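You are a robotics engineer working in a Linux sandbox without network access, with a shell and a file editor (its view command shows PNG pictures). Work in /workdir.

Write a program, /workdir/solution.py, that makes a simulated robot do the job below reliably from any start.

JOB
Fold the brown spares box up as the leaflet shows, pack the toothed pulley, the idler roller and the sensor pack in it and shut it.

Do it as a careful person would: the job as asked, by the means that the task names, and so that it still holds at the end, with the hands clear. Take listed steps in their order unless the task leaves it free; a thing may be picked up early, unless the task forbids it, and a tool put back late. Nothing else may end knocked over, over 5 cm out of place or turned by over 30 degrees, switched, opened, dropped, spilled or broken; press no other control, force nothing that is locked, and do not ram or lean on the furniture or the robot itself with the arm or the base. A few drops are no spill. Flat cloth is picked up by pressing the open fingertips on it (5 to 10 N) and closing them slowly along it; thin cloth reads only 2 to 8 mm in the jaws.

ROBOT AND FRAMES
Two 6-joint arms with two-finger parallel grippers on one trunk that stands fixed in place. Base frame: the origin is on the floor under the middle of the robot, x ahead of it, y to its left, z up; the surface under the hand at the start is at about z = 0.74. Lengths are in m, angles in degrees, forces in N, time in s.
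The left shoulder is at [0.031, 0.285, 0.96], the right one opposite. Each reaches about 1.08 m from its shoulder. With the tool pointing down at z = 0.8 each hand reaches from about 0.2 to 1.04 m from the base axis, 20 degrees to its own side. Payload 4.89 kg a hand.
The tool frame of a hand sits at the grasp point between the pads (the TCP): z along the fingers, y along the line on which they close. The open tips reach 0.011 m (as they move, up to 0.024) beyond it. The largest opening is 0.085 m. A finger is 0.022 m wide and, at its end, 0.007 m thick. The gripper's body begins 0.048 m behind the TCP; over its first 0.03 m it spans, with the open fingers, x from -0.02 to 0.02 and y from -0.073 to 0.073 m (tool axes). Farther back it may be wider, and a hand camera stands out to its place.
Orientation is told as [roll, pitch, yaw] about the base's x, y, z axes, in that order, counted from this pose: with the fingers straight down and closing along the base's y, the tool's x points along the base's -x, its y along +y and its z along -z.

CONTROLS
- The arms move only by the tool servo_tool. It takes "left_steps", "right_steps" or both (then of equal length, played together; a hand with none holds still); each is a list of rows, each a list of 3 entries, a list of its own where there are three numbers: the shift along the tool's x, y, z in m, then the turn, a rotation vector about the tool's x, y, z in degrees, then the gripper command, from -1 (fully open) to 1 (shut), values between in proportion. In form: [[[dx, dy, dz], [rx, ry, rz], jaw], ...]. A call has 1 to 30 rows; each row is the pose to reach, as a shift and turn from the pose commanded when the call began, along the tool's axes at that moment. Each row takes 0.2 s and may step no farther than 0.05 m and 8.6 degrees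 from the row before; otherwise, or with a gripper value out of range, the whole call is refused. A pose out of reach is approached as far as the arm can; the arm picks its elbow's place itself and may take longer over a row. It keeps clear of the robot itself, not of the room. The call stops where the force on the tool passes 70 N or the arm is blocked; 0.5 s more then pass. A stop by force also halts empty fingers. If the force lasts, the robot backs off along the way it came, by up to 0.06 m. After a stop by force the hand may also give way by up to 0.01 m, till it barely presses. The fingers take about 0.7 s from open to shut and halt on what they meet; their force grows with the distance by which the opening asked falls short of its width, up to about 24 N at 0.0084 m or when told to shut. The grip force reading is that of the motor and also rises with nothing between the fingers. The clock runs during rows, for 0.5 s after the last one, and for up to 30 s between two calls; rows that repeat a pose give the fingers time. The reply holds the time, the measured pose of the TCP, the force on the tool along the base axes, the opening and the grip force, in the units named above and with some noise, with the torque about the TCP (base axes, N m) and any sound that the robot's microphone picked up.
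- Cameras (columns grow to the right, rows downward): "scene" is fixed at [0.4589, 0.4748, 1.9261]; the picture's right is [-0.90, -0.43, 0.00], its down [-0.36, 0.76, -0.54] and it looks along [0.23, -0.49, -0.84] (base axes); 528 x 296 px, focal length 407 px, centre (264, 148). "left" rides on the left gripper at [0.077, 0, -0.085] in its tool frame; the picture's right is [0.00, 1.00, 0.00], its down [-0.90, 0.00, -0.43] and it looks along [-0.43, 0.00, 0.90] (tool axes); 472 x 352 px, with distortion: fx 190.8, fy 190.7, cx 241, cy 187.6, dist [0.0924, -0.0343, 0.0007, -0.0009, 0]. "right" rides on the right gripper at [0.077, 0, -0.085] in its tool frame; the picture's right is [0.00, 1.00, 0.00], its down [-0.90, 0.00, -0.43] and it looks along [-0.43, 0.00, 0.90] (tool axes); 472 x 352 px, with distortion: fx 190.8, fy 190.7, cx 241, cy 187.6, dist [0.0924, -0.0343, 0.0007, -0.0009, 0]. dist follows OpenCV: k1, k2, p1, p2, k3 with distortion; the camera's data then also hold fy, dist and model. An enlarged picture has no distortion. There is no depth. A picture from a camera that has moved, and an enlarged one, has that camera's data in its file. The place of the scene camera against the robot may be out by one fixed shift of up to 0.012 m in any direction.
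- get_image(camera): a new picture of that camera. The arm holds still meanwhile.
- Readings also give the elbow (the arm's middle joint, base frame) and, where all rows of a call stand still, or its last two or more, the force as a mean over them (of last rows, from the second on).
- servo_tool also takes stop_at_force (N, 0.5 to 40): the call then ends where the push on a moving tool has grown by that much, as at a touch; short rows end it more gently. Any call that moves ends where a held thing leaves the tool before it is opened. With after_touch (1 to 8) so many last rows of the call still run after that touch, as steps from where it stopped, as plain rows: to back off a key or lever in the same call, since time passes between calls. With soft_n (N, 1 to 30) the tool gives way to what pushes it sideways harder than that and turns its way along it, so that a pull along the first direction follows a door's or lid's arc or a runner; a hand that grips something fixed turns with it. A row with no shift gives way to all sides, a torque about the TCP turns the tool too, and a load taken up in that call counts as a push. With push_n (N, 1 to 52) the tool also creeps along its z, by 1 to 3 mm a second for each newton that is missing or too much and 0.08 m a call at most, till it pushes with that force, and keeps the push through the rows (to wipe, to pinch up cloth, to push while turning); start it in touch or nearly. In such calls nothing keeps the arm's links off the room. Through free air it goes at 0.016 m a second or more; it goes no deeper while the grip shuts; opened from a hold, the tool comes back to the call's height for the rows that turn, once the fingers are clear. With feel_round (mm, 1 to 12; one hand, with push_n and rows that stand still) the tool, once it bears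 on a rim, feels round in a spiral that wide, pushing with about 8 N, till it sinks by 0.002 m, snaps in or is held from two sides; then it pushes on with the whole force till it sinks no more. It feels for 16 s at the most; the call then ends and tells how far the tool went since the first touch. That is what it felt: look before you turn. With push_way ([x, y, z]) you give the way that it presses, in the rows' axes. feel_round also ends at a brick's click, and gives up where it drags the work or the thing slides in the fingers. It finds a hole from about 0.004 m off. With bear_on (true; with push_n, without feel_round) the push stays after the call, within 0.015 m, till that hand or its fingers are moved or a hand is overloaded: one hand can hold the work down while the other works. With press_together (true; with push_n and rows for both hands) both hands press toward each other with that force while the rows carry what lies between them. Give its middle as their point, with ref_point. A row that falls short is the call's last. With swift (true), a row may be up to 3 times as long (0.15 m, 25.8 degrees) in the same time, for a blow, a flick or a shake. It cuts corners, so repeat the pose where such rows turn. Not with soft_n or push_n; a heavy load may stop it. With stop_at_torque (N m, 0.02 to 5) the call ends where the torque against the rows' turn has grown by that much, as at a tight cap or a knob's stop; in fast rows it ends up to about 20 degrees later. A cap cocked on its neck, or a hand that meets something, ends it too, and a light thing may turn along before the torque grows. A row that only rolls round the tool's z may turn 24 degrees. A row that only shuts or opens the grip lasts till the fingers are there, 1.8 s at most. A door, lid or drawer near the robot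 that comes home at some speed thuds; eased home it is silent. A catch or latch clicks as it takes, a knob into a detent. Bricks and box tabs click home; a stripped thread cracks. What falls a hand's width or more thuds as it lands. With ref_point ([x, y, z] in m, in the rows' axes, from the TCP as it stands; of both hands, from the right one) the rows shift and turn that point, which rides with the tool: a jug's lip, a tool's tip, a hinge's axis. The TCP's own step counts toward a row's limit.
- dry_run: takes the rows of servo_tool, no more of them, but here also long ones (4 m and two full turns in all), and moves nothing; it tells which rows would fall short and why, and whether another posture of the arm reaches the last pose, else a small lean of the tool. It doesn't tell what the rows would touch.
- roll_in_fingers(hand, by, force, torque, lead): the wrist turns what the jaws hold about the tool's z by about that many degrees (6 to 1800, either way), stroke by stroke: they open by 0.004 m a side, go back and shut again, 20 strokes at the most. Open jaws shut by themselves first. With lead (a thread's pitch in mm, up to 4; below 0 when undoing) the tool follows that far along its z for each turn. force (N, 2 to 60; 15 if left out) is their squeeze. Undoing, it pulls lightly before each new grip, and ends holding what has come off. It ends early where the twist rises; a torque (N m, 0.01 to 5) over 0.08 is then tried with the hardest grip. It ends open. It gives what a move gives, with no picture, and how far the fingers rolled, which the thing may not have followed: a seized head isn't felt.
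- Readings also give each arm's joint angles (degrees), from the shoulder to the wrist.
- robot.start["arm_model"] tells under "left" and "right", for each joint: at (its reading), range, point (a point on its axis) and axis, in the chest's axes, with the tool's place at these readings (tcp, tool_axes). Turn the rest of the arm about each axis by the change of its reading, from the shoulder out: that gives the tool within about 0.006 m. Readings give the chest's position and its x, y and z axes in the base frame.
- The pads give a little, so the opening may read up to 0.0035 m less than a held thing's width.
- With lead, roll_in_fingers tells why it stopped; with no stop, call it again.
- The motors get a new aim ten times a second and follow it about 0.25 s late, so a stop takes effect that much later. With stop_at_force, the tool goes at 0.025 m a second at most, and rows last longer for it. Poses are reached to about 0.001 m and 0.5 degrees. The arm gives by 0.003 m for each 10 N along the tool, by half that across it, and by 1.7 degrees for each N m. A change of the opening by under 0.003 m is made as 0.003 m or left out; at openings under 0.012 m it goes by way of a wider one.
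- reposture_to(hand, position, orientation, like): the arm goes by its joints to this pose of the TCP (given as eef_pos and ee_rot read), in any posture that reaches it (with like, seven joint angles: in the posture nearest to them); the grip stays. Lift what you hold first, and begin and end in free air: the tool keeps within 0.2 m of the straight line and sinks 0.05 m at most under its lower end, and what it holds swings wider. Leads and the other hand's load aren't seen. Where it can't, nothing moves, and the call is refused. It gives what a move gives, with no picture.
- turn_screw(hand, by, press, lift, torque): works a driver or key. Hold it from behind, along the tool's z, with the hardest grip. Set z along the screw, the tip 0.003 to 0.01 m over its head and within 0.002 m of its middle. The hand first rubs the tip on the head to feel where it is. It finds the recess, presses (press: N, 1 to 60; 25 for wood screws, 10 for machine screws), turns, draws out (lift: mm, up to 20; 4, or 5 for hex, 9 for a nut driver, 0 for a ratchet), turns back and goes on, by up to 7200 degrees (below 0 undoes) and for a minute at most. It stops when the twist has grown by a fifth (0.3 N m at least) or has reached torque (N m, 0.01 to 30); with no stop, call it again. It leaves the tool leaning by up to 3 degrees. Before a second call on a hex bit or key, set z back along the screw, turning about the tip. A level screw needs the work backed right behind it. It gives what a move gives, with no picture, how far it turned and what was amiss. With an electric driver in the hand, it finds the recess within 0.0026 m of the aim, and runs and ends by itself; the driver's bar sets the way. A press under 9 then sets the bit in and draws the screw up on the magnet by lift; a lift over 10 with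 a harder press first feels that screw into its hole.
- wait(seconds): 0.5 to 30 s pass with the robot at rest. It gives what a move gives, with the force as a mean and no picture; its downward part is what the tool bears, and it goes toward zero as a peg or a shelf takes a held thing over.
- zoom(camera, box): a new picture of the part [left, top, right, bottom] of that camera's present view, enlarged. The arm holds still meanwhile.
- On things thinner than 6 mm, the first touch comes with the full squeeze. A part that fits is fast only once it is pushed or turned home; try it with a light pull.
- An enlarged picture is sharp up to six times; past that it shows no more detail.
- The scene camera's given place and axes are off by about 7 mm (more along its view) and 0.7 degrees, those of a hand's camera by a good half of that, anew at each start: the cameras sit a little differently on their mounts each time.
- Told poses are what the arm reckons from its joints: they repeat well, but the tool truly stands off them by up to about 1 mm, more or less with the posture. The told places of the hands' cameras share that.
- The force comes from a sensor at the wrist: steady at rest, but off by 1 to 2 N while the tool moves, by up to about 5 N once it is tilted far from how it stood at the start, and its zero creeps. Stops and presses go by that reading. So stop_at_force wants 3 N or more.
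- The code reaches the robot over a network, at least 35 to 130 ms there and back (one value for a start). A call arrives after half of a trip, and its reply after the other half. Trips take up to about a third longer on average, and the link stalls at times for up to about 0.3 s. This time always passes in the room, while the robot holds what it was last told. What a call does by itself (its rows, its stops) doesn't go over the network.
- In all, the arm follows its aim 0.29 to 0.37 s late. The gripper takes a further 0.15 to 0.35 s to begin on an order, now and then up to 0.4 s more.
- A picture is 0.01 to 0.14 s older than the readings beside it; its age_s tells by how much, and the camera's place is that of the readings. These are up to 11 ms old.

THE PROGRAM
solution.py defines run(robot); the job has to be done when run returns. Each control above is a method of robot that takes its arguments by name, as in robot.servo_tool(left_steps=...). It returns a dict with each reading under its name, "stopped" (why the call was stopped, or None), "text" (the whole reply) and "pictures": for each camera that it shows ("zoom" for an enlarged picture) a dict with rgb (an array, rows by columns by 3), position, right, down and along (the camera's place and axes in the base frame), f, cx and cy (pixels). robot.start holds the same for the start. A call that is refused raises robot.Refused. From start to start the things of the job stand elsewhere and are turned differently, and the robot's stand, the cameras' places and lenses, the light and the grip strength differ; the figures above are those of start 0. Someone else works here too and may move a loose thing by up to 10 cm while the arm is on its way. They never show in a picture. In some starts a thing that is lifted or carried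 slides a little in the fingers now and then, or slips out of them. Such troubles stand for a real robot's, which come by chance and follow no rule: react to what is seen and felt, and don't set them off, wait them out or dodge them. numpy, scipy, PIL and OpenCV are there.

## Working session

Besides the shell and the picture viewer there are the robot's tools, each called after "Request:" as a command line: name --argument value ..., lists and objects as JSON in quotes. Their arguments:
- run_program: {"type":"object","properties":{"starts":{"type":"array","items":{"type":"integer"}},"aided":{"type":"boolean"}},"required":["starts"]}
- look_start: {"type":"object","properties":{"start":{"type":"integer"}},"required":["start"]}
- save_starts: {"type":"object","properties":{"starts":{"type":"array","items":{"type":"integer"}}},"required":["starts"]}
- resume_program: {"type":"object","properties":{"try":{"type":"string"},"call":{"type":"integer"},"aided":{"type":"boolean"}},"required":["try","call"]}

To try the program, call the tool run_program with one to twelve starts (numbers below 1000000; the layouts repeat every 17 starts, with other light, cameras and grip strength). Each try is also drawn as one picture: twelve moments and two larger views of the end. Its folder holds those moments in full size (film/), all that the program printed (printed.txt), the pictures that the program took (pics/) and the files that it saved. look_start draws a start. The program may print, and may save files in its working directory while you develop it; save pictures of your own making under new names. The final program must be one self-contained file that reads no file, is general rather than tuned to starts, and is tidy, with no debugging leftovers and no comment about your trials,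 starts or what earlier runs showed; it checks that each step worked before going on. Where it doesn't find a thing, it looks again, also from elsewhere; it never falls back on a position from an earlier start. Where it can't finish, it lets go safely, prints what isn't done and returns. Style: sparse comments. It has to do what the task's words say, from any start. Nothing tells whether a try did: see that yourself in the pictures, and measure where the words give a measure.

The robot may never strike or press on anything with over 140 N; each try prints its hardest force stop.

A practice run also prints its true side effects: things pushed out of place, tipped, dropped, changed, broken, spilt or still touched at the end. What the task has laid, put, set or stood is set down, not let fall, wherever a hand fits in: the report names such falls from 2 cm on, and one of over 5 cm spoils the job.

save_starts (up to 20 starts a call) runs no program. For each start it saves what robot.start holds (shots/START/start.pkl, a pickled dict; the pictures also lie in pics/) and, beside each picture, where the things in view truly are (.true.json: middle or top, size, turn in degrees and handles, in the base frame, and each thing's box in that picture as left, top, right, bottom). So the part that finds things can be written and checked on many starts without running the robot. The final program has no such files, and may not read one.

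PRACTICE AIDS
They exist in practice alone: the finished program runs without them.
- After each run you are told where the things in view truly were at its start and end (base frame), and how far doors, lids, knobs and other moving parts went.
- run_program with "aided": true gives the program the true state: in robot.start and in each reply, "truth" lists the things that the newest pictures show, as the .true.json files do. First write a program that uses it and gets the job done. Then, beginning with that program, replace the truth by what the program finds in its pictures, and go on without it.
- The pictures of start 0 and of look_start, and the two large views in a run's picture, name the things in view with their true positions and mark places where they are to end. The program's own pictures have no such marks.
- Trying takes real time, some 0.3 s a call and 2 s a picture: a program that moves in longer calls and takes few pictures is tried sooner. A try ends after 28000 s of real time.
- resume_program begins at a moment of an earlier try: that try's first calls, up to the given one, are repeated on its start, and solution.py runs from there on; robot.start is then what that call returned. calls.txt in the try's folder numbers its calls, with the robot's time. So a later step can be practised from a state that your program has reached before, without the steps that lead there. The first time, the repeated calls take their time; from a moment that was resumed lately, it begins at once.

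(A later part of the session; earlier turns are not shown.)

Request:
run_program --starts '[1001,2002,3003,4004,5005,6006,7007,8008,9009,10010,11011,12012]'

```text
start 1001: the program ran to its end; ended at 1122 s after 637 calls; force stops 0; side effects: none; picture: runs/063_start1001/film.png
truly, at the start (base frame, m): brown spares box middle [0.74, -0.046, 0.741], turned -174.0 degrees; toothed pulley middle [0.667, 0.23, 0.75], turned -75.0 degrees; brown spares box inside top [0.74, -0.047, 0.743], turned -174.0 degrees; idler roller middle [0.576, 0.181, 0.75], turned -96.0 degrees; sensor pack middle [0.734, 0.313, 0.75], turned -44.0 degrees; brown spares box right back ear middle [0.634, -0.169, 0.741], turned to 0.0 degrees (shut 90.0, open 0.0); brown spares box right side middle [0.623, -0.057, 0.741], turned to 0.0 degrees (shut 90.0, open 0.0); brown spares box back wall middle [0.751, -0.158, 0.741], turned to -0.0 degrees (shut 90.0, open 0.0); brown spares box right lid wing middle [0.655, -0.28, 0.741], turned to 0.0 degrees (shut 90.0, open 0.0); brown spares box lid middle [0.762, -0.266, 0.741], turned to 0.0 degrees (shut 90.0, open 0.0); brown spares box right front ear middle [0.612, 0.055, 0.741], turned to -0.0 degrees (shut 90.0, open 0.0); brown spares box front wall middle [0.729, 0.067, 0.741], turned to -0.0 degrees (shut 90.0, open 0.0); brown spares box left back ear middle [0.869, -0.146, 0.741], turned to 0.0 degrees (shut 90.0, open 0.0); brown spares box wall top middle [0.726, 0.097, 0.741], turned to -0.0 degrees (shut 90.0, open 0.0); brown spares box left side middle [0.858, -0.034, 0.741], turned to 0.0 degrees (shut 90.0, open 0.0); brown spares box left lid wing middle [0.869, -0.259, 0.741], turned to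 0.0 degrees (shut 90.0, open 0.0)
truly, at the end (base frame, m): brown spares box middle [0.554, -0.136, 0.741], turned -180.0 degrees; toothed pulley middle [0.511, -0.126, 0.753], turned -75.0 degrees; brown spares box inside top [0.554, -0.138, 0.743], turned -180.0 degrees; idler roller middle [0.599, -0.125, 0.753], turned -98.0 degrees; sensor pack middle [0.554, -0.177, 0.753], turned 0.0 degrees; brown spares box wall top middle [0.554, -0.052, 0.794], turned to 93.9 degrees (shut 90.0, open 0.0); brown spares box back wall middle [0.554, -0.224, 0.768], turned to 87.6 degrees (shut 90.0, open 0.0); brown spares box right back ear middle [0.492, -0.219, 0.768], turned to 89.5 degrees (shut 90.0, open 0.0); brown spares box front wall middle [0.554, -0.049, 0.768], turned to 89.5 degrees (shut 90.0, open 0.0); brown spares box left back ear middle [0.617, -0.219, 0.768], turned to 89.5 degrees (shut 90.0, open 0.0)
truly, parts that move: brown spares box right back ear turns from 90 (shut) to 0 (open) degrees: 0 at the start, -42.7 to 157.1 on the way, 89.5 at the end; brown spares box right side turns from 90 (shut) to 0 (open) degrees: 0 at the start, 0 to 150.4 on the way, 89.7 at the end; brown spares box back wall turns from 90 (shut) to 0 (open) degrees: -0 at the start, -0.2 to 90.5 on the way, 87.6 at the end; brown spares box right lid wing turns from 90 (shut) to 0 (open) degrees: 0 at the start, 0 to 162.1 on the way, 95.2 at the end; brown spares box lid turns from 90 (shut) to 0 (open) degrees: 0 at the start, -0.4 to 91.4 on the way, 91.4 at the end; brown spares box right front ear turns from 90 (shut) to 0 (open) degrees: -0 at the start, -42.8 to 157.1 on the way, 89.6 at the end; brown spares box front wall turns from 90 (shut) to 0 (open)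 degrees: -0 at the start, -0.1 to 90.5 on the way, 89.5 at the end; brown spares box left back ear turns from 90 (shut) to 0 (open) degrees: 0 at the start, -43.3 to 153.6 on the way, 89.5 at the end

start 2002: the program ran to its end; ended at 1250 s after 725 calls; force stops 0; side effects: none; picture: runs/063_start2002/film.png
truly, at the start (base frame, m): brown spares box middle [0.825, -0.2, 0.741], turned 139.0 degrees; toothed pulley middle [0.872, 0.079, 0.75], turned 154.0 degrees; brown spares box inside top [0.824, -0.202, 0.743], turned 139.0 degrees; idler roller middle [0.759, 0.173, 0.75], turned 23.0 degrees; sensor pack middle [0.71, -0.012, 0.75], turned -33.0 degrees; brown spares box lid middle [0.68, -0.367, 0.741], turned to 0.0 degrees (shut 90.0, open 0.0); brown spares box left lid wing middle [0.759, -0.441, 0.741], turned to 0.0 degrees (shut 90.0, open 0.0); brown spares box lid flap middle [0.612, -0.446, 0.741], turned to 0.0 degrees (shut 90.0, open 0.0); brown spares box back wall middle [0.75, -0.286, 0.741], turned to -0.0 degrees (shut 90.0, open 0.0); brown spares box right lid wing middle [0.596, -0.3, 0.741], turned to 0.0 degrees (shut 90.0, open 0.0); brown spares box left back ear middle [0.84, -0.363, 0.741], turned to 0.0 degrees (shut 90.0, open 0.0); brown spares box right back ear middle [0.662, -0.208, 0.741], turned to 0.0 degrees (shut 90.0, open 0.0); brown spares box left side middle [0.914, -0.278, 0.741], turned to -0.0 degrees (shut 90.0, open 0.0); brown spares box right side middle [0.735, -0.123, 0.741], turned to 0.0 degrees (shut 90.0, open 0.0); brown spares box right front ear middle [0.809, -0.038, 0.741], turned to -0.0 degrees (shut 90.0, open 0.0); brown spares box front wall middle [0.899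, -0.115, 0.741], turned to -0.0 degrees (shut 90.0, open 0.0)
truly, at the end (base frame, m): brown spares box middle [0.701, -0.088, 0.741], turned 180.0 degrees; toothed pulley middle [0.659, -0.079, 0.753], turned 154.0 degrees; brown spares box inside top [0.701, -0.09, 0.743], turned 180.0 degrees; idler roller middle [0.746, -0.08, 0.753], turned 19.0 degrees; sensor pack middle [0.702, -0.132, 0.753], turned 0.0 degrees; brown spares box wall top middle [0.702, -0.005, 0.794], turned to 93.8 degrees (shut 90.0, open 0.0); brown spares box front wall middle [0.702, -0.002, 0.768], turned to 89.5 degrees (shut 90.0, open 0.0); brown spares box lid flap middle [0.702, -0.013, 0.776], turned to 88.4 degrees (shut 90.0, open 0.0)
truly, parts that move: brown spares box lid turns from 90 (shut) to 0 (open) degrees: 0 at the start, -1.1 to 91.1 on the way, 91.1 at the end; brown spares box left lid wing turns from 90 (shut) to 0 (open) degrees: 0 at the start, 0 to 163.3 on the way, 95.8 at the end; brown spares box lid flap turns from 90 (shut) to 0 (open) degrees: 0 at the start, -0.1 to 109.7 on the way, 88.4 at the end; brown spares box back wall turns from 90 (shut) to 0 (open) degrees: -0 at the start, -0.2 to 90.5 on the way, 87.5 at the end; brown spares box right lid wing turns from 90 (shut) to 0 (open) degrees: 0 at the start, 0 to 160.3 on the way, 94.2 at the end; brown spares box left back ear turns from 90 (shut) to 0 (open) degrees: 0 at the start, -31.8 to 151.8 on the way, 89.5 at the end; brown spares box right back ear turns from 90 (shut) to 0 (open) degrees: 0 at the start, -41.4 to 155.7 on the way, 89.5 at the end; brown spares box left side turns from 90 (shut) to 0 (open) degrees: -0 at the start, -0 to 147.8 on the way, 89.7 at the end

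start 3003: the program ran to its end; ended at 1115 s after 637 calls; force stops 0; side effects: none; picture: runs/063_start3003/film.png
truly, at the start (base frame, m): brown spares box middle [0.687, -0.152, 0.741], turned 172.0 degrees; toothed pulley middle [0.709, 0.114, 0.75], turned 118.0 degrees; brown spares box inside top [0.687, -0.154, 0.743], turned 172.0 degrees; idler roller middle [0.616, 0.167, 0.75], turned 99.0 degrees; sensor pack middle [0.84, 0.108, 0.75], turned -174.0 degrees; brown spares box back wall middle [0.672, -0.264, 0.741], turned to -0.0 degrees (shut 90.0, open 0.0); brown spares box right back ear middle [0.555, -0.247, 0.741], turned to 0.0 degrees (shut 90.0, open 0.0); brown spares box lid middle [0.657, -0.371, 0.741], turned to 0.0 degrees (shut 90.0, open 0.0); brown spares box right lid wing middle [0.55, -0.36, 0.741], turned to 0.0 degrees (shut 90.0, open 0.0); brown spares box right side middle [0.57, -0.136, 0.741], turned to 0.0 degrees (shut 90.0, open 0.0); brown spares box left back ear middle [0.789, -0.28, 0.741], turned to 0.0 degrees (shut 90.0, open 0.0); brown spares box left lid wing middle [0.763, -0.39, 0.741], turned to 0.0 degrees (shut 90.0, open 0.0); brown spares box left side middle [0.804, -0.169, 0.741], turned to 0.0 degrees (shut 90.0, open 0.0); brown spares box lid flap middle [0.642, -0.474, 0.741], turned to 0.0 degrees (shut 90.0, open 0.0); brown spares box front wall middle [0.703, -0.04, 0.741], turned to -0.0 degrees (shut 90.0, open 0.0); brown spares box right front ear middle [0.586, -0.024, 0.741], turned to -0.0 degrees (shut 90.0, open 0.0)
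truly, at the end (base frame, m): brown spares box middle [0.601, -0.149, 0.741], turned 180.0 degrees; toothed pulley middle [0.557, -0.139, 0.753], turned 117.0 degrees; brown spares box inside top [0.601, -0.151, 0.743], turned 180.0 degrees; idler roller middle [0.644, -0.141, 0.753], turned 98.0 degrees; sensor pack middle [0.602, -0.192, 0.753], turned 180.0 degrees; brown spares box back wall middle [0.6, -0.237, 0.768], turned to 87.6 degrees (shut 90.0, open 0.0); brown spares box right back ear middle [0.538, -0.232, 0.768], turned to 89.5 degrees (shut 90.0, open 0.0); brown spares box left back ear middle [0.662, -0.233, 0.768], turned to 89.5 degrees (shut 90.0, open 0.0); brown spares box wall top middle [0.601, -0.065, 0.794], turned to 93.8 degrees (shut 90.0, open 0.0); brown spares box front wall middle [0.602, -0.062, 0.768], turned to 89.5 degrees (shut 90.0, open 0.0); brown spares box inner wall middle [0.601, -0.069, 0.768], turned to 85.4 degrees (shut 90.0, open 0.0)
truly, parts that move: brown spares box back wall turns from 90 (shut) to 0 (open) degrees: -0 at the start, -0.2 to 90.5 on the way, 87.6 at the end; brown spares box right back ear turns from 90 (shut) to 0 (open) degrees: 0 at the start, -43.1 to 157.1 on the way, 89.5 at the end; brown spares box lid turns from 90 (shut) to 0 (open) degrees: 0 at the start, -0.5 to 92 on the way, 92 at the end; brown spares box right lid wing turns from 90 (shut) to 0 (open) degrees: 0 at the start, 0 to 160.6 on the way, 94.7 at the end; brown spares box right side turns from 90 (shut) to 0 (open) degrees: 0 at the start, 0 to 150.5 on the way, 89.7 at the end; brown spares box left back ear turns from 90 (shut) to 0 (open) degrees: 0 at the start, -40.1 to 152.5 on the way, 89.5 at the end; brown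 spares box left lid wing turns from 90 (shut) to 0 (open) degrees: 0 at the start, 0 to 164.4 on the way, 96.8 at the end; brown spares box left side turns from 90 (shut) to 0 (open) degrees: 0 at the start, 0 to 149.8 on the way, 89.7 at the end

start 4004: the program ran to its end; ended at 1209 s after 684 calls; force stops 0; side effects: none; picture: runs/063_start4004/film.png
truly, at the start (base frame, m): brown spares box middle [0.77, -0.209, 0.742], turned 154.0 degrees; toothed pulley middle [0.692, 0.091, 0.75], turned -140.0 degrees; brown spares box inside top [0.769, -0.211, 0.743], turned 154.0 degrees; idler roller middle [0.723, 0.255, 0.75], turned -139.0 degrees; sensor pack middle [0.806, 0.235, 0.75], turned -31.0 degrees; brown spares box right back ear middle [0.615, -0.259, 0.741], turned to 0.0 degrees (shut 90.0, open 0.0); brown spares box right side middle [0.664, -0.158, 0.742], turned to -0.0 degrees (shut 90.0, open 0.0); brown spares box back wall middle [0.72, -0.311, 0.741], turned to 0.0 degrees (shut 90.0, open 0.0); brown spares box right lid wing middle [0.575, -0.364, 0.741], turned to 0.0 degrees (shut 90.0, open 0.0); brown spares box right front ear middle [0.713, -0.056, 0.742], turned to -0.0 degrees (shut 90.0, open 0.0); brown spares box lid middle [0.673, -0.408, 0.741], turned to 0.0 degrees (shut 90.0, open 0.0); brown spares box front wall middle [0.819, -0.107, 0.742], turned to -0.0 degrees (shut 90.0, open 0.0); brown spares box wall top middle [0.833, -0.08, 0.742], turned to 0.0 degrees (shut 90.0, open 0.0); brown spares box left back ear middle [0.827, -0.362, 0.741], turned to 0.0 degrees (shut 90.0, open 0.0); brown spares box left side middle [0.876, -0.261, 0.742], turned to 0.0 degrees (shut 90.0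, open 0.0); brown spares box inner wall middle [0.845, -0.054, 0.742], turned to 0.0 degrees (shut 90.0, open 0.0)
truly, at the end (base frame, m): brown spares box middle [0.653, -0.142, 0.741], turned -180.0 degrees; toothed pulley middle [0.611, -0.132, 0.753], turned -139.0 degrees; brown spares box inside top [0.653, -0.143, 0.743], turned -180.0 degrees; idler roller middle [0.7, -0.131, 0.753], turned -58.0 degrees; sensor pack middle [0.654, -0.183, 0.753], turned 0.0 degrees; brown spares box back wall middle [0.653, -0.229, 0.768], turned to 87.6 degrees (shut 90.0, open 0.0); brown spares box right back ear middle [0.591, -0.225, 0.768], turned to 89.5 degrees (shut 90.0, open 0.0); brown spares box wall top middle [0.653, -0.058, 0.794], turned to 93.7 degrees (shut 90.0, open 0.0); brown spares box left back ear middle [0.715, -0.225, 0.768], turned to 89.5 degrees (shut 90.0, open 0.0); brown spares box front wall middle [0.653, -0.055, 0.768], turned to 89.5 degrees (shut 90.0, open 0.0); brown spares box inner wall middle [0.653, -0.062, 0.768], turned to 85.5 degrees (shut 90.0, open 0.0)
truly, parts that move: brown spares box right back ear turns from 90 (shut) to 0 (open) degrees: 0 at the start, -52.5 to 157.2 on the way, 89.5 at the end; brown spares box right side turns from 90 (shut) to 0 (open) degrees: -0 at the start, -0 to 153 on the way, 90 at the end; brown spares box back wall turns from 90 (shut) to 0 (open) degrees: 0 at the start, -0.2 to 90.5 on the way, 87.6 at the end; brown spares box right lid wing turns from 90 (shut) to 0 (open) degrees: 0 at the start, 0 to 164 on the way, 96.4 at the end; brown spares box right front ear turns from 90 (shut) to 0 (open) degrees: -0 at the start, -52.5 to 158.3 on the way, 89.6 at the end; brown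 spares box lid turns from 90 (shut) to 0 (open) degrees: 0 at the start, -0.4 to 92.6 on the way, 92.6 at the end; brown spares box front wall turns from 90 (shut) to 0 (open) degrees: -0 at the start, -0.1 to 90.5 on the way, 89.5 at the end; brown spares box wall top turns from 90 (shut) to 0 (open) degrees: 0 at the start, -0.2 to 97.1 on the way, 93.7 at the end

start 5005: the program ran to its end; ended at 1124 s after 642 calls; force stops 0; side effects: none; picture: runs/063_start5005/film.png
truly, at the start (base frame, m): brown spares box middle [0.655, -0.147, 0.741], turned 164.0 degrees; toothed pulley middle [0.481, 0.172, 0.75], turned 66.0 degrees; brown spares box inside top [0.654, -0.149, 0.743], turned 164.0 degrees; idler roller middle [0.545, 0.094, 0.75], turned -34.0 degrees; sensor pack middle [0.583, 0.212, 0.75], turned 153.0 degrees; brown spares box right back ear middle [0.51, -0.222, 0.741], turned to 0.0 degrees (shut 90.0, open 0.0); brown spares box right lid wing middle [0.488, -0.333, 0.741], turned to 0.0 degrees (shut 90.0, open 0.0); brown spares box back wall middle [0.623, -0.256, 0.741], turned to -0.0 degrees (shut 90.0, open 0.0); brown spares box right side middle [0.541, -0.114, 0.741], turned to 0.0 degrees (shut 90.0, open 0.0); brown spares box lid middle [0.593, -0.36, 0.741], turned to 0.0 degrees (shut 90.0, open 0.0); brown spares box lid flap middle [0.564, -0.459, 0.741], turned to 0.0 degrees (shut 90.0, open 0.0); brown spares box left back ear middle [0.736, -0.288, 0.741], turned to 0.0 degrees (shut 90.0, open 0.0); brown spares box inner wall middle [0.703, 0.018, 0.741], turned to -0.0 degrees (shut 90.0, open 0.0); brown spares box right front ear middle [0.573, -0.006, 0.741], turned to -0.0 degrees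 (shut 90.0, open 0.0); brown spares box left lid wing middle [0.695, -0.393, 0.741], turned to 0.0 degrees (shut 90.0, open 0.0); brown spares box wall top middle [0.695, -0.01, 0.741], turned to -0.0 degrees (shut 90.0, open 0.0)
truly, at the end (base frame, m): brown spares box middle [0.517, -0.141, 0.741], turned 180.0 degrees; toothed pulley middle [0.475, -0.131, 0.753], turned 61.0 degrees; brown spares box inside top [0.517, -0.143, 0.743], turned 180.0 degrees; idler roller middle [0.564, -0.132, 0.753], turned -33.0 degrees; sensor pack middle [0.52, -0.184, 0.753], turned 180.0 degrees; brown spares box back wall middle [0.517, -0.229, 0.768], turned to 87.6 degrees (shut 90.0, open 0.0); brown spares box right back ear middle [0.454, -0.224, 0.768], turned to 89.5 degrees (shut 90.0, open 0.0); brown spares box wall top middle [0.518, -0.057, 0.794], turned to 93.8 degrees (shut 90.0, open 0.0); brown spares box left back ear middle [0.579, -0.225, 0.768], turned to 89.5 degrees (shut 90.0, open 0.0); brown spares box front wall middle [0.518, -0.054, 0.768], turned to 89.5 degrees (shut 90.0, open 0.0); brown spares box lid flap middle [0.518, -0.066, 0.773], turned to 87.5 degrees (shut 90.0, open 0.0)
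truly, parts that move: brown spares box right back ear turns from 90 (shut) to 0 (open) degrees: 0 at the start, -46.2 to 155.8 on the way, 89.5 at the end; brown spares box right lid wing turns from 90 (shut) to 0 (open) degrees: 0 at the start, 0 to 163.2 on the way, 96.1 at the end; brown spares box back wall turns from 90 (shut) to 0 (open) degrees: -0 at the start, -0.2 to 90.5 on the way, 87.6 at the end; brown spares box right side turns from 90 (shut) to 0 (open) degrees: 0 at the start, 0 to 151.3 on the way, 89.7 at the end; brown spares box lid turns from 90 (shut) to 0 (open) degrees: 0 at the start, -1 to 92.2 on the way, 92.2 at the end; brown spares box lid flap turns from 90 (shut) to 0 (open) degrees: 0 at the start, -0.1 to 110.5 on the way, 87.5 at the end; brown spares box left back ear turns from 90 (shut) to 0 (open) degrees: 0 at the start, -31.5 to 155.6 on the way, 89.5 at the end; brown spares box inner wall turns from 90 (shut) to 0 (open) degrees: -0 at the start, -0 to 109.9 on the way, 85.4 at the end

start 6006: the program ran to its end; ended at 1058 s after 615 calls; force stops 0; side effects: none; picture: runs/063_start6006/film.png
truly, at the start (base frame, m): brown spares box middle [0.552, -0.082, 0.741], turned 169.0 degrees; toothed pulley middle [0.521, 0.227, 0.75], turned -103.0 degrees; brown spares box inside top [0.552, -0.084, 0.743], turned 169.0 degrees; idler roller middle [0.607, 0.191, 0.75], turned 157.0 degrees; sensor pack middle [0.714, 0.12, 0.75], turned 50.0 degrees; brown spares box inner wall middle [0.586, 0.087, 0.741], turned to -0.0 degrees (shut 90.0, open 0.0); brown spares box wall top middle [0.58, 0.058, 0.741], turned to -0.0 degrees (shut 90.0, open 0.0); brown spares box back wall middle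 [0.53, -0.193, 0.741], turned to -0.0 degrees (shut 90.0, open 0.0); brown spares box left back ear middle [0.646, -0.216, 0.741], turned to 0.0 degrees (shut 90.0, open 0.0); brown spares box left lid wing middle [0.614, -0.324, 0.741], turned to 0.0 degrees (shut 90.0, open 0.0); brown spares box lid middle [0.509, -0.299, 0.741], turned to 0.0 degrees (shut 90.0, open 0.0); brown spares box front wall middle [0.574, 0.029, 0.741], turned to -0.0 degrees (shut 90.0, open 0.0); brown spares box left side middle [0.668, -0.105, 0.741], turned to 0.0 degrees (shut 90.0, open 0.0); brown spares box right front ear middle [0.458, 0.051, 0.741], turned to -0.0 degrees (shut 90.0, open 0.0); brown spares box right back ear middle [0.414, -0.17, 0.741], turned to 0.0 degrees (shut 90.0, open 0.0); brown spares box left front ear middle [0.69, 0.005, 0.741], turned to -0.0 degrees (shut 90.0, open 0.0)
truly, at the end (base frame, m): brown spares box middle [0.514, -0.141, 0.741], turned 180.0 degrees; toothed pulley middle [0.471, -0.132, 0.753], turned -104.0 degrees; brown spares box inside top [0.514, -0.143, 0.743], turned 180.0 degrees; idler roller middle [0.558, -0.131, 0.753], turned 157.0 degrees; sensor pack middle [0.512, -0.183, 0.753], turned 0.0 degrees; brown spares box back wall middle [0.514, -0.229, 0.768], turned to 87.6 degrees (shut 90.0, open 0.0); brown spares box right back ear middle [0.451, -0.225, 0.768], turned to 89.5 degrees (shut 90.0, open 0.0); brown spares box wall top middle [0.515, -0.058, 0.794], turned to 93.8 degrees (shut 90.0, open 0.0); brown spares box left back ear middle [0.576, -0.225, 0.768], turned to 89.5 degrees (shut 90.0, open 0.0); brown spares box front wall middle [0.515, -0.055, 0.768], turned to 89.5 degrees (shut 90.0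, open 0.0)
truly, parts that move: brown spares box inner wall turns from 90 (shut) to 0 (open) degrees: -0 at the start, -0 to 110.1 on the way, 85.4 at the end; brown spares box wall top turns from 90 (shut) to 0 (open) degrees: -0 at the start, -0.2 to 96.9 on the way, 93.8 at the end; brown spares box back wall turns from 90 (shut) to 0 (open) degrees: -0 at the start, -0.2 to 90.5 on the way, 87.6 at the end; brown spares box left back ear turns from 90 (shut) to 0 (open) degrees: 0 at the start, -37.9 to 154.4 on the way, 89.5 at the end; brown spares box left lid wing turns from 90 (shut) to 0 (open) degrees: 0 at the start, 0 to 161.6 on the way, 95.3 at the end; brown spares box lid turns from 90 (shut) to 0 (open) degrees: 0 at the start, -0.5 to 91.7 on the way, 91.7 at the end; brown spares box front wall turns from 90 (shut) to 0 (open) degrees: -0 at the start, -0.1 to 90.5 on the way, 89.5 at the end; brown spares box left side turns from 90 (shut) to 0 (open) degrees: 0 at the start, 0 to 149.3 on the way, 89.7 at the end

start 7007: the program ran to its end; ended at 1049 s after 595 calls; force stops 0; side effects: none; picture: runs/063_start7007/film.png
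truly, at the start (base frame, m): brown spares box middle [0.65, -0.151, 0.741], turned -169.0 degrees; toothed pulley middle [0.625, 0.118, 0.75], turned -167.0 degrees; brown spares box inside top [0.65, -0.153, 0.743], turned -169.0 degrees; idler roller middle [0.855, 0.053, 0.75], turned 4.0 degrees; sensor pack middle [0.659, 0.209, 0.75], turned -80.0 degrees; brown spares box inner wall middle [0.617, 0.018, 0.741], turned to -0.0 degrees (shut 90.0, open 0.0); brown spares box wall top middle [0.623, -0.01, 0.741], turned to -0.0 degrees (shut 90.0, open 0.0); brown spares box back wall middle [0.671, -0.262, 0.741], turned to -0.0 degrees (shut 90.0, open 0.0); brown spares box right back ear middle [0.555, -0.284, 0.741], turned to 0.0 degrees (shut 90.0, open 0.0); brown spares box front wall middle [0.629, -0.04, 0.741], turned to -0.0 degrees (shut 90.0, open 0.0); brown spares box right front ear middle [0.513, -0.062, 0.741], turned to -0.0 degrees (shut 90.0, open 0.0); brown spares box right side middle [0.534, -0.173, 0.741], turned to 0.0 degrees (shut 90.0, open 0.0); brown spares box lid middle [0.691, -0.368, 0.741], turned to 0.0 degrees (shut 90.0, open 0.0); brown spares box left back ear middle [0.787, -0.24, 0.741], turned to 0.0 degrees (shut 90.0, open 0.0); brown spares box left side middle [0.766, -0.129, 0.741], turned to 0.0 degrees (shut 90.0, open 0.0); brown spares box right lid wing middle [0.586, -0.392, 0.741], turned to 0.0 degrees (shut 90.0, open 0.0)
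truly, at the end (base frame, m): brown spares box middle [0.557, -0.145, 0.741], turned -180.0 degrees; toothed pulley middle [0.514, -0.136, 0.753], turned -166.0 degrees; brown spares box inside top [0.557, -0.147, 0.743], turned -180.0 degrees; idler roller middle [0.605, -0.135, 0.753], turned 5.0 degrees; sensor pack middle [0.559, -0.186, 0.753], turned 0.0 degrees; brown spares box back wall middle [0.557, -0.233, 0.768], turned to 87.6 degrees (shut 90.0, open 0.0); brown spares box right back ear middle [0.495, -0.229, 0.768], turned to 89.5 degrees (shut 90.0, open 0.0); brown spares box left back ear middle [0.62, -0.228, 0.768], turned to 89.5 degrees (shut 90.0, open 0.0); brown spares box wall top middle [0.556, -0.062, 0.794], turned to 93.8 degrees (shut 90.0, open 0.0); brown spares box front wall middle [0.556, -0.058, 0.768], turned to 89.5 degrees (shut 90.0, open 0.0); brown spares box inner wall middle [0.556, -0.065, 0.768], turned to 85.4 degrees (shut 90.0, open 0.0)
truly, parts that move: brown spares box inner wall turns from 90 (shut) to 0 (open) degrees: -0 at the start, -0 to 108.9 on the way, 85.4 at the end; brown spares box wall top turns from 90 (shut) to 0 (open) degrees: -0 at the start, -0.4 to 97.1 on the way, 93.8 at the end; brown spares box back wall turns from 90 (shut) to 0 (open) degrees: -0 at the start, -0.2 to 90.5 on the way, 87.6 at the end; brown spares box right back ear turns from 90 (shut) to 0 (open) degrees: 0 at the start, -52 to 155.8 on the way, 89.5 at the end; brown spares box front wall turns from 90 (shut) to 0 (open) degrees: -0 at the start, -0.1 to 90.5 on the way, 89.5 at the end; brown spares box right front ear turns from 90 (shut) to 0 (open) degrees: -0 at the start, -52 to 156.1 on the way, 89.6 at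 the end; brown spares box right side turns from 90 (shut) to 0 (open) degrees: 0 at the start, 0 to 152.9 on the way, 89.9 at the end; brown spares box lid turns from 90 (shut) to 0 (open) degrees: 0 at the start, -0.4 to 92 on the way, 92 at the end

start 8008: the program ran to its end; ended at 1121 s after 639 calls; force stops 0; side effects: none; picture: runs/063_start8008/film.png
truly, at the start (base frame, m): brown spares box middle [0.782, -0.113, 0.741], turned -160.0 degrees; toothed pulley middle [0.779, 0.28, 0.75], turned -109.0 degrees; brown spares box inside top [0.783, -0.115, 0.743], turned -160.0 degrees; idler roller middle [0.74, 0.137, 0.75], turned -16.0 degrees; sensor pack middle [0.861, 0.225, 0.75], turned -174.0 degrees; brown spares box right lid wing middle [0.759, -0.361, 0.741], turned to 0.0 degrees (shut 90.0, open 0.0); brown spares box right back ear middle [0.71, -0.26, 0.741], turned to 0.0 degrees (shut 90.0, open 0.0); brown spares box lid middle [0.859, -0.321, 0.741], turned to 0.0 degrees (shut 90.0, open 0.0); brown spares box back wall middle [0.821, -0.219, 0.741], turned to -0.0 degrees (shut 90.0, open 0.0); brown spares box right side middle [0.671, -0.154, 0.741], turned to 0.0 degrees (shut 90.0, open 0.0); brown spares box lid flap middle [0.895, -0.418, 0.741], turned to 0.0 degrees (shut 90.0, open 0.0); brown spares box left lid wing middle [0.961, -0.287, 0.741], turned to 0.0 degrees (shut 90.0, open 0.0); brown spares box left back ear middle [0.932, -0.178, 0.741], turned to 0.0 degrees (shut 90.0, open 0.0); brown spares box inner wall middle [0.722, 0.049, 0.741], turned to -0.0 degrees (shut 90.0, open 0.0); brown spares box right front ear middle [0.632, -0.048, 0.741], turned to -0.0 degrees (shut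 90.0, open 0.0); brown spares box wall top middle [0.732, 0.021, 0.741], turned to -0.0 degrees (shut 90.0, open 0.0)
truly, at the end (base frame, m): brown spares box middle [0.709, -0.074, 0.741], turned -179.0 degrees; toothed pulley middle [0.667, -0.065, 0.753], turned -109.0 degrees; brown spares box inside top [0.709, -0.076, 0.743], turned -179.0 degrees; idler roller middle [0.753, -0.063, 0.753], turned -15.0 degrees; sensor pack middle [0.709, -0.115, 0.753], turned -179.0 degrees; brown spares box wall top middle [0.708, 0.009, 0.794], turned to 93.8 degrees (shut 90.0, open 0.0); brown spares box front wall middle [0.708, 0.013, 0.768], turned to 89.5 degrees (shut 90.0, open 0.0); brown spares box inner wall middle [0.708, 0.005, 0.768], turned to 85.5 degrees (shut 90.0, open 0.0); brown spares box lid middle [0.709, -0.082, 0.796], turned to 91.3 degrees (shut 90.0, open 0.0)
truly, parts that move: brown spares box right lid wing turns from 90 (shut) to 0 (open) degrees: 0 at the start, 0 to 163.6 on the way, 96 at the end; brown spares box right back ear turns from 90 (shut) to 0 (open) degrees: 0 at the start, -46.3 to 151.5 on the way, 89.5 at the end; brown spares box lid turns from 90 (shut) to 0 (open) degrees: 0 at the start, -1.2 to 91.3 on the way, 91.3 at the end; brown spares box back wall turns from 90 (shut) to 0 (open) degrees: -0 at the start, -0.2 to 90.5 on the way, 87.5 at the end; brown spares box right side turns from 90 (shut) to 0 (open) degrees: 0 at the start, 0 to 151.3 on the way, 89.7 at the end; brown spares box lid flap turns from 90 (shut) to 0 (open) degrees: 0 at the start, 0 to 110 on the way, 88.3 at the end; brown spares box left lid wing turns from 90 (shut) to 0 (open) degrees: 0 at the start, 0 to 160.2 on the way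, 94 at the end; brown spares box left back ear turns from 90 (shut) to 0 (open) degrees: 0 at the start, -27.9 to 153.5 on the way, 89.5 at the end

start 9009: the program ran to its end; ended at 1122 s after 659 calls; force stops 0; side effects: none; picture: runs/063_start9009/film.png
truly, at the start (base frame, m): brown spares box middle [0.722, -0.175, 0.741], turned 175.0 degrees; toothed pulley middle [0.565, 0.09, 0.75], turned -47.0 degrees; brown spares box inside top [0.722, -0.177, 0.743], turned 175.0 degrees; idler roller middle [0.734, 0.143, 0.75], turned -60.0 degrees; sensor pack middle [0.651, 0.13, 0.75], turned -178.0 degrees; brown spares box lid middle [0.701, -0.395, 0.741], turned to 0.0 degrees (shut 90.0, open 0.0); brown spares box back wall middle [0.711, -0.288, 0.741], turned to -0.0 degrees (shut 90.0, open 0.0); brown spares box left lid wing middle [0.808, -0.409, 0.741], turned to 0.0 degrees (shut 90.0, open 0.0); brown spares box right lid wing middle [0.594, -0.388, 0.741], turned to 0.0 degrees (shut 90.0, open 0.0); brown spares box left back ear middle [0.829, -0.298, 0.741], turned to 0.0 degrees (shut 90.0, open 0.0); brown spares box right back ear middle [0.594, -0.276, 0.741], turned to 0.0 degrees (shut 90.0, open 0.0); brown spares box lid flap middle [0.691, -0.498, 0.741], turned to 0.0 degrees (shut 90.0, open 0.0); brown spares box left side middle [0.84, -0.186, 0.741], turned to 0.0 degrees (shut 90.0, open 0.0); brown spares box right side middle [0.605, -0.164, 0.741], turned to 0.0 degrees (shut 90.0, open 0.0); leaflet middle [0.989, -0.175, 0.873], turned -85.0 degrees; brown spares box front wall middle [0.733, -0.062, 0.741], turned to -0.0 degrees (shut 90.0, open 0.0)
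truly, at the end (base frame, m): brown spares box middle [0.553, -0.144, 0.741], turned -180.0 degrees; toothed pulley middle [0.511, -0.134, 0.753], turned -47.0 degrees; brown spares box inside top [0.553, -0.146, 0.743], turned -180.0 degrees; idler roller middle [0.599, -0.133, 0.753], turned -60.0 degrees; sensor pack middle [0.557, -0.186, 0.753], turned -180.0 degrees; brown spares box back wall middle [0.554, -0.232, 0.768], turned to 87.6 degrees (shut 90.0, open 0.0); brown spares box right back ear middle [0.491, -0.228, 0.768], turned to 89.5 degrees (shut 90.0, open 0.0); brown spares box left back ear middle [0.616, -0.228, 0.768], turned to 89.5 degrees (shut 90.0, open 0.0); brown spares box wall top middle [0.553, -0.061, 0.794], turned to 93.7 degrees (shut 90.0, open 0.0); brown spares box front wall middle [0.553, -0.058, 0.768], turned to 89.5 degrees (shut 90.0, open 0.0); brown spares box lid flap middle [0.553, -0.069, 0.775], turned to 87.9 degrees (shut 90.0, open 0.0)
truly, parts that move: brown spares box lid turns from 90 (shut) to 0 (open) degrees: 0 at the start, -0.4 to 91.7 on the way, 91.7 at the end; brown spares box back wall turns from 90 (shut) to 0 (open) degrees: -0 at the start, -0.2 to 90.5 on the way, 87.6 at the end; brown spares box left lid wing turns from 90 (shut) to 0 (open) degrees: 0 at the start, 0 to 161.4 on the way, 94.6 at the end; brown spares box right lid wing turns from 90 (shut) to 0 (open) degrees: 0 at the start, 0 to 165.7 on the way, 97.1 at the end; brown spares box left back ear turns from 90 (shut) to 0 (open) degrees: 0 at the start, -27.9 to 154.4 on the way, 89.5 at the end; brown spares box right back ear turns from 90 (shut) to 0 (open) degrees: 0 at the start, -52.3 to 154.2 on the way, 89.5 at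 the end; brown spares box lid flap turns from 90 (shut) to 0 (open) degrees: 0 at the start, 0 to 109.3 on the way, 87.9 at the end; brown spares box left side turns from 90 (shut) to 0 (open) degrees: 0 at the start, 0 to 146.9 on the way, 89.6 at the end

start 10010: the program ran to its end; ended at 1097 s after 639 calls; force stops 0; side effects: none; picture: runs/063_start10010/film.png
truly, at the start (base frame, m): brown spares box middle [0.718, -0.161, 0.741], turned -172.0 degrees; toothed pulley middle [0.792, 0.236, 0.75], turned 114.0 degrees; brown spares box inside top [0.718, -0.163, 0.743], turned -172.0 degrees; idler roller middle [0.792, 0.08, 0.75], turned 80.0 degrees; sensor pack middle [0.978, 0.2, 0.75], turned 24.0 degrees; brown spares box right back ear middle [0.616, -0.288, 0.741], turned to 0.0 degrees (shut 90.0, open 0.0); brown spares box right side middle [0.601, -0.177, 0.741], turned to 0.0 degrees (shut 90.0, open 0.0); brown spares box right lid wing middle [0.641, -0.398, 0.741], turned to 0.0 degrees (shut 90.0, open 0.0); brown spares box back wall middle [0.733, -0.273, 0.741], turned to -0.0 degrees (shut 90.0, open 0.0); brown spares box lid middle [0.747, -0.381, 0.741], turned to 0.0 degrees (shut 90.0, open 0.0); brown spares box right front ear middle [0.586, -0.065, 0.741], turned to -0.0 degrees (shut 90.0, open 0.0); brown spares box front wall middle [0.703, -0.049, 0.741], turned to -0.0 degrees (shut 90.0, open 0.0); brown spares box left back ear middle [0.85, -0.257, 0.741], turned to 0.0 degrees (shut 90.0, open 0.0); brown spares box lid flap middle [0.761, -0.483, 0.741], turned to 0.0 degrees (shut 90.0, open 0.0); brown spares box wall top middle [0.699, -0.019, 0.741], turned to -0.0 degrees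 (shut 90.0, open 0.0); brown spares box left side middle [0.835, -0.146, 0.741], turned to 0.0 degrees (shut 90.0, open 0.0)
truly, at the end (base frame, m): brown spares box middle [0.656, -0.146, 0.741], turned -180.0 degrees; toothed pulley middle [0.615, -0.137, 0.753], turned 114.0 degrees; brown spares box inside top [0.656, -0.147, 0.743], turned -180.0 degrees; idler roller middle [0.703, -0.136, 0.753], turned 80.0 degrees; sensor pack middle [0.657, -0.189, 0.753], turned 0.0 degrees; brown spares box back wall middle [0.656, -0.233, 0.768], turned to 87.6 degrees (shut 90.0, open 0.0); brown spares box right back ear middle [0.593, -0.229, 0.768], turned to 89.5 degrees (shut 90.0, open 0.0); brown spares box left back ear middle [0.718, -0.229, 0.768], turned to 89.5 degrees (shut 90.0, open 0.0); brown spares box wall top middle [0.655, -0.062, 0.794], turned to 93.5 degrees (shut 90.0, open 0.0); brown spares box front wall middle [0.655, -0.059, 0.768], turned to 89.5 degrees (shut 90.0, open 0.0); brown spares box lid flap middle [0.655, -0.071, 0.774], turned to 87.7 degrees (shut 90.0, open 0.0)
truly, parts that move: brown spares box right back ear turns from 90 (shut) to 0 (open) degrees: 0 at the start, -48.7 to 154.3 on the way, 89.5 at the end; brown spares box right side turns from 90 (shut) to 0 (open) degrees: 0 at the start, 0 to 152 on the way, 89.7 at the end; brown spares box right lid wing turns from 90 (shut) to 0 (open) degrees: 0 at the start, 0 to 161.8 on the way, 94.9 at the end; brown spares box back wall turns from 90 (shut) to 0 (open) degrees: -0 at the start, -0.2 to 90.5 on the way, 87.6 at the end; brown spares box lid turns from 90 (shut) to 0 (open) degrees: 0 at the start, -1.3 to 91.9 on the way, 91.9 at the end; brown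 spares box right front ear turns from 90 (shut) to 0 (open) degrees: -0 at the start, -48.8 to 156.2 on the way, 89.6 at the end; brown spares box front wall turns from 90 (shut) to 0 (open) degrees: -0 at the start, -0.1 to 90.5 on the way, 89.5 at the end; brown spares box left back ear turns from 90 (shut) to 0 (open) degrees: 0 at the start, -34.3 to 153.9 on the way, 89.5 at the end

start 11011: the program ran to its end; ended at 1046 s after 613 calls; force stops 0; side effects: none; picture: runs/063_start11011/film.png
truly, at the start (base frame, m): brown spares box middle [0.666, -0.204, 0.741], turned -158.0 degrees; toothed pulley middle [0.554, 0.139, 0.75], turned 20.0 degrees; brown spares box inside top [0.666, -0.206, 0.743], turned -158.0 degrees; idler roller middle [0.714, 0.118, 0.75], turned 163.0 degrees; sensor pack middle [0.733, 0.268, 0.75], turned 29.0 degrees; brown spares box back wall middle [0.708, -0.309, 0.741], turned to -0.0 degrees (shut 90.0, open 0.0); brown spares box lid middle [0.749, -0.409, 0.741], turned to 0.0 degrees (shut 90.0, open 0.0); brown spares box right back ear middle [0.599, -0.353, 0.741], turned to 0.0 degrees (shut 90.0, open 0.0); brown spares box right lid wing middle [0.651, -0.453, 0.741], turned to 0.0 degrees (shut 90.0, open 0.0); brown spares box left back ear middle [0.817, -0.264, 0.741], turned to 0.0 degrees (shut 90.0, open 0.0); brown spares box right side middle [0.556, -0.249, 0.741], turned to 0.0 degrees (shut 90.0, open 0.0); brown spares box left lid wing middle [0.85, -0.372, 0.741], turned to 0.0 degrees (shut 90.0, open 0.0); brown spares box lid flap middle [0.788, -0.505, 0.741], turned to 0.0 degrees (shut 90.0, open 0.0); brown spares box left side middle [0.775, -0.16, 0.741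], turned to 0.0 degrees (shut 90.0, open 0.0); brown spares box front wall middle [0.623, -0.099, 0.741], turned to -0.0 degrees (shut 90.0, open 0.0); brown spares box right front ear middle [0.514, -0.144, 0.741], turned to -0.0 degrees (shut 90.0, open 0.0)
truly, at the end (base frame, m): brown spares box middle [0.598, -0.145, 0.741], turned -180.0 degrees; toothed pulley middle [0.556, -0.135, 0.753], turned 20.0 degrees; brown spares box inside top [0.598, -0.147, 0.743], turned -180.0 degrees; idler roller middle [0.643, -0.134, 0.753], turned 163.0 degrees; sensor pack middle [0.6, -0.188, 0.753], turned 0.0 degrees; brown spares box back wall middle [0.599, -0.233, 0.768], turned to 87.6 degrees (shut 90.0, open 0.0); brown spares box right back ear middle [0.536, -0.229, 0.768], turned to 89.5 degrees (shut 90.0, open 0.0); brown spares box left back ear middle [0.661, -0.228, 0.768], turned to 89.5 degrees (shut 90.0, open 0.0); brown spares box wall top middle [0.598, -0.061, 0.794], turned to 93.8 degrees (shut 90.0, open 0.0); brown spares box front wall middle [0.598, -0.058, 0.768], turned to 89.5 degrees (shut 90.0, open 0.0); brown spares box lid flap middle [0.598, -0.07, 0.775], turned to 88.0 degrees (shut 90.0, open 0.0)
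truly, parts that move: brown spares box back wall turns from 90 (shut) to 0 (open) degrees: -0 at the start, -0.2 to 90.5 on the way, 87.6 at the end; brown spares box lid turns from 90 (shut) to 0 (open) degrees: 0 at the start, -1.2 to 91.6 on the way, 91.6 at the end; brown spares box right back ear turns from 90 (shut) to 0 (open) degrees: 0 at the start, -46.3 to 156 on the way, 89.5 at the end; brown spares box right lid wing turns from 90 (shut) to 0 (open) degrees: 0 at the start, 0 to 161.8 on the way, 95 at the end; brown spares box left back ear turns from 90 (shut) to 0 (open) degrees: 0 at the start, -32.9 to 152.4 on the way, 89.5 at the end; brown spares box right side turns from 90 (shut) to 0 (open) degrees: 0 at the start, 0 to 151.3 on the way, 89.7 at the end; brown spares box left lid wing turns from 90 (shut) to 0 (open) degrees: 0 at the start, 0 to 161.8 on the way, 95 at the end; brown spares box lid flap turns from 90 (shut) to 0 (open) degrees: 0 at the start, 0 to 108.9 on the way, 88 at the end

start 12012: the program ran to its end; ended at 1211 s after 665 calls; force stops 0; side effects: none; picture: runs/063_start12012/film.png
truly, at the start (base frame, m): brown spares box middle [0.71, -0.284, 0.741], turned -176.0 degrees; toothed pulley middle [0.567, 0.047, 0.75], turned -75.0 degrees; brown spares box inside top [0.71, -0.286, 0.743], turned -176.0 degrees; idler roller middle [0.689, 0.114, 0.75], turned 174.0 degrees; sensor pack middle [0.828, 0.018, 0.75], turned -1.0 degrees; brown spares box right side middle [0.592, -0.292, 0.741], turned to 0.0 degrees (shut 90.0, open 0.0); brown spares box right back ear middle [0.6, -0.405, 0.741], turned to 0.0 degrees (shut 90.0, open 0.0); brown spares box right front ear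 middle [0.584, -0.18, 0.741], turned to -0.0 degrees (shut 90.0, open 0.0); brown spares box right lid wing middle [0.618, -0.516, 0.741], turned to 0.0 degrees (shut 90.0, open 0.0); brown spares box back wall middle [0.718, -0.397, 0.741], turned to -0.0 degrees (shut 90.0, open 0.0); brown spares box front wall middle [0.702, -0.171, 0.741], turned to -0.0 degrees (shut 90.0, open 0.0); brown spares box lid middle [0.725, -0.505, 0.741], turned to 0.0 degrees (shut 90.0, open 0.0); brown spares box wall top middle [0.699, -0.141, 0.741], turned to -0.0 degrees (shut 90.0, open 0.0); brown spares box inner wall middle [0.697, -0.112, 0.741], turned to -0.0 degrees (shut 90.0, open 0.0); brown spares box left side middle [0.827, -0.276, 0.741], turned to 0.0 degrees (shut 90.0, open 0.0); brown spares box left back ear middle [0.835, -0.388, 0.741], turned to 0.0 degrees (shut 90.0, open 0.0)
truly, at the end (base frame, m): brown spares box middle [0.603, -0.146, 0.741], turned -180.0 degrees; toothed pulley middle [0.559, -0.136, 0.753], turned -75.0 degrees; brown spares box inside top [0.603, -0.147, 0.743], turned -180.0 degrees; idler roller middle [0.647, -0.134, 0.753], turned 173.0 degrees; sensor pack middle [0.604, -0.187, 0.753], turned 0.0 degrees; brown spares box back wall middle [0.603, -0.233, 0.768], turned to 87.6 degrees (shut 90.0, open 0.0); brown spares box right back ear middle [0.541, -0.229, 0.768], turned to 89.5 degrees (shut 90.0, open 0.0); brown spares box left back ear middle [0.665, -0.229, 0.768], turned to 89.5 degrees (shut 90.0, open 0.0); brown spares box wall top middle [0.602, -0.062, 0.794], turned to 93.5 degrees (shut 90.0, open 0.0); brown spares box front wall middle [0.602, -0.059, 0.768], turned to 89.5 degrees (shut 90.0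, open 0.0); brown spares box inner wall middle [0.603, -0.066, 0.768], turned to 85.8 degrees (shut 90.0, open 0.0)
truly, parts that move: brown spares box right side turns from 90 (shut) to 0 (open) degrees: 0 at the start, -0.1 to 152.9 on the way, 90 at the end; brown spares box right back ear turns from 90 (shut) to 0 (open) degrees: 0 at the start, -52.1 to 156.8 on the way, 89.5 at the end; brown spares box right front ear turns from 90 (shut) to 0 (open) degrees: -0 at the start, -52.1 to 156.6 on the way, 89.6 at the end; brown spares box right lid wing turns from 90 (shut) to 0 (open) degrees: 0 at the start, 0 to 164 on the way, 96.4 at the end; brown spares box back wall turns from 90 (shut) to 0 (open) degrees: -0 at the start, -0.2 to 90.5 on the way, 87.6 at the end; brown spares box front wall turns from 90 (shut) to 0 (open) degrees: -0 at the start, -0.2 to 90.6 on the way, 89.5 at the end; brown spares box lid turns from 90 (shut) to 0 (open) degrees: 0 at the start, -1 to 92.1 on the way, 92.1 at the end; brown spares box wall top turns from 90 (shut) to 0 (open) degrees: -0 at the start, -0.2 to 99.5 on the way, 93.5 at the end
```

```bash
cd /workdir && dev/sum.sh 063 2>&1 | head -80; cat dev/build.sh; cat dev/sum.sh
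```

```text
063_start1001: 22 ok; 
063_start10010: 22 ok; 
063_start11011: 22 ok; 
063_start12012: 22 ok; 
063_start2002: 22 ok; 
    == pack the idler roller -> False #637 
063_start3003: 22 ok; 
063_start4004: 22 ok; 
    == pack the idler roller -> False #595 
063_start5005: 22 ok; 
063_start6006: 22 ok; 
063_start7007: 22 ok; 
063_start8008: 22 ok; 
063_start9009: 22 ok; 
#!/bin/bash
# build.sh [final]: solution.py from the parts, with the logging hook unless 'final'
cd /workdir; cat dev/p1_core.py dev/p2_vision.py dev/p3_job.py > solution.py
[ "$1" = final ] || cat dev/hook.py >> solution.py
python3 -m pyflakes solution.py 2>/dev/null; python3 -m py_compile solution.py && wc -l solution.py
#!/bin/bash
# sum.sh RUN: step results that failed, last result
for d in /workdir/runs/$1*; do echo "$(basename $d): $(grep -c '\-> True' $d/log.txt) ok; $(tail -c 200 $d/printed.txt | head -c 0)$(grep -o 'Stopped: [^.]*' $d/printed.txt)"; grep -E -- '-> (False|EXC)' $d/log.txt | cut -c1-170 | sed 's/^/    /'; done
```

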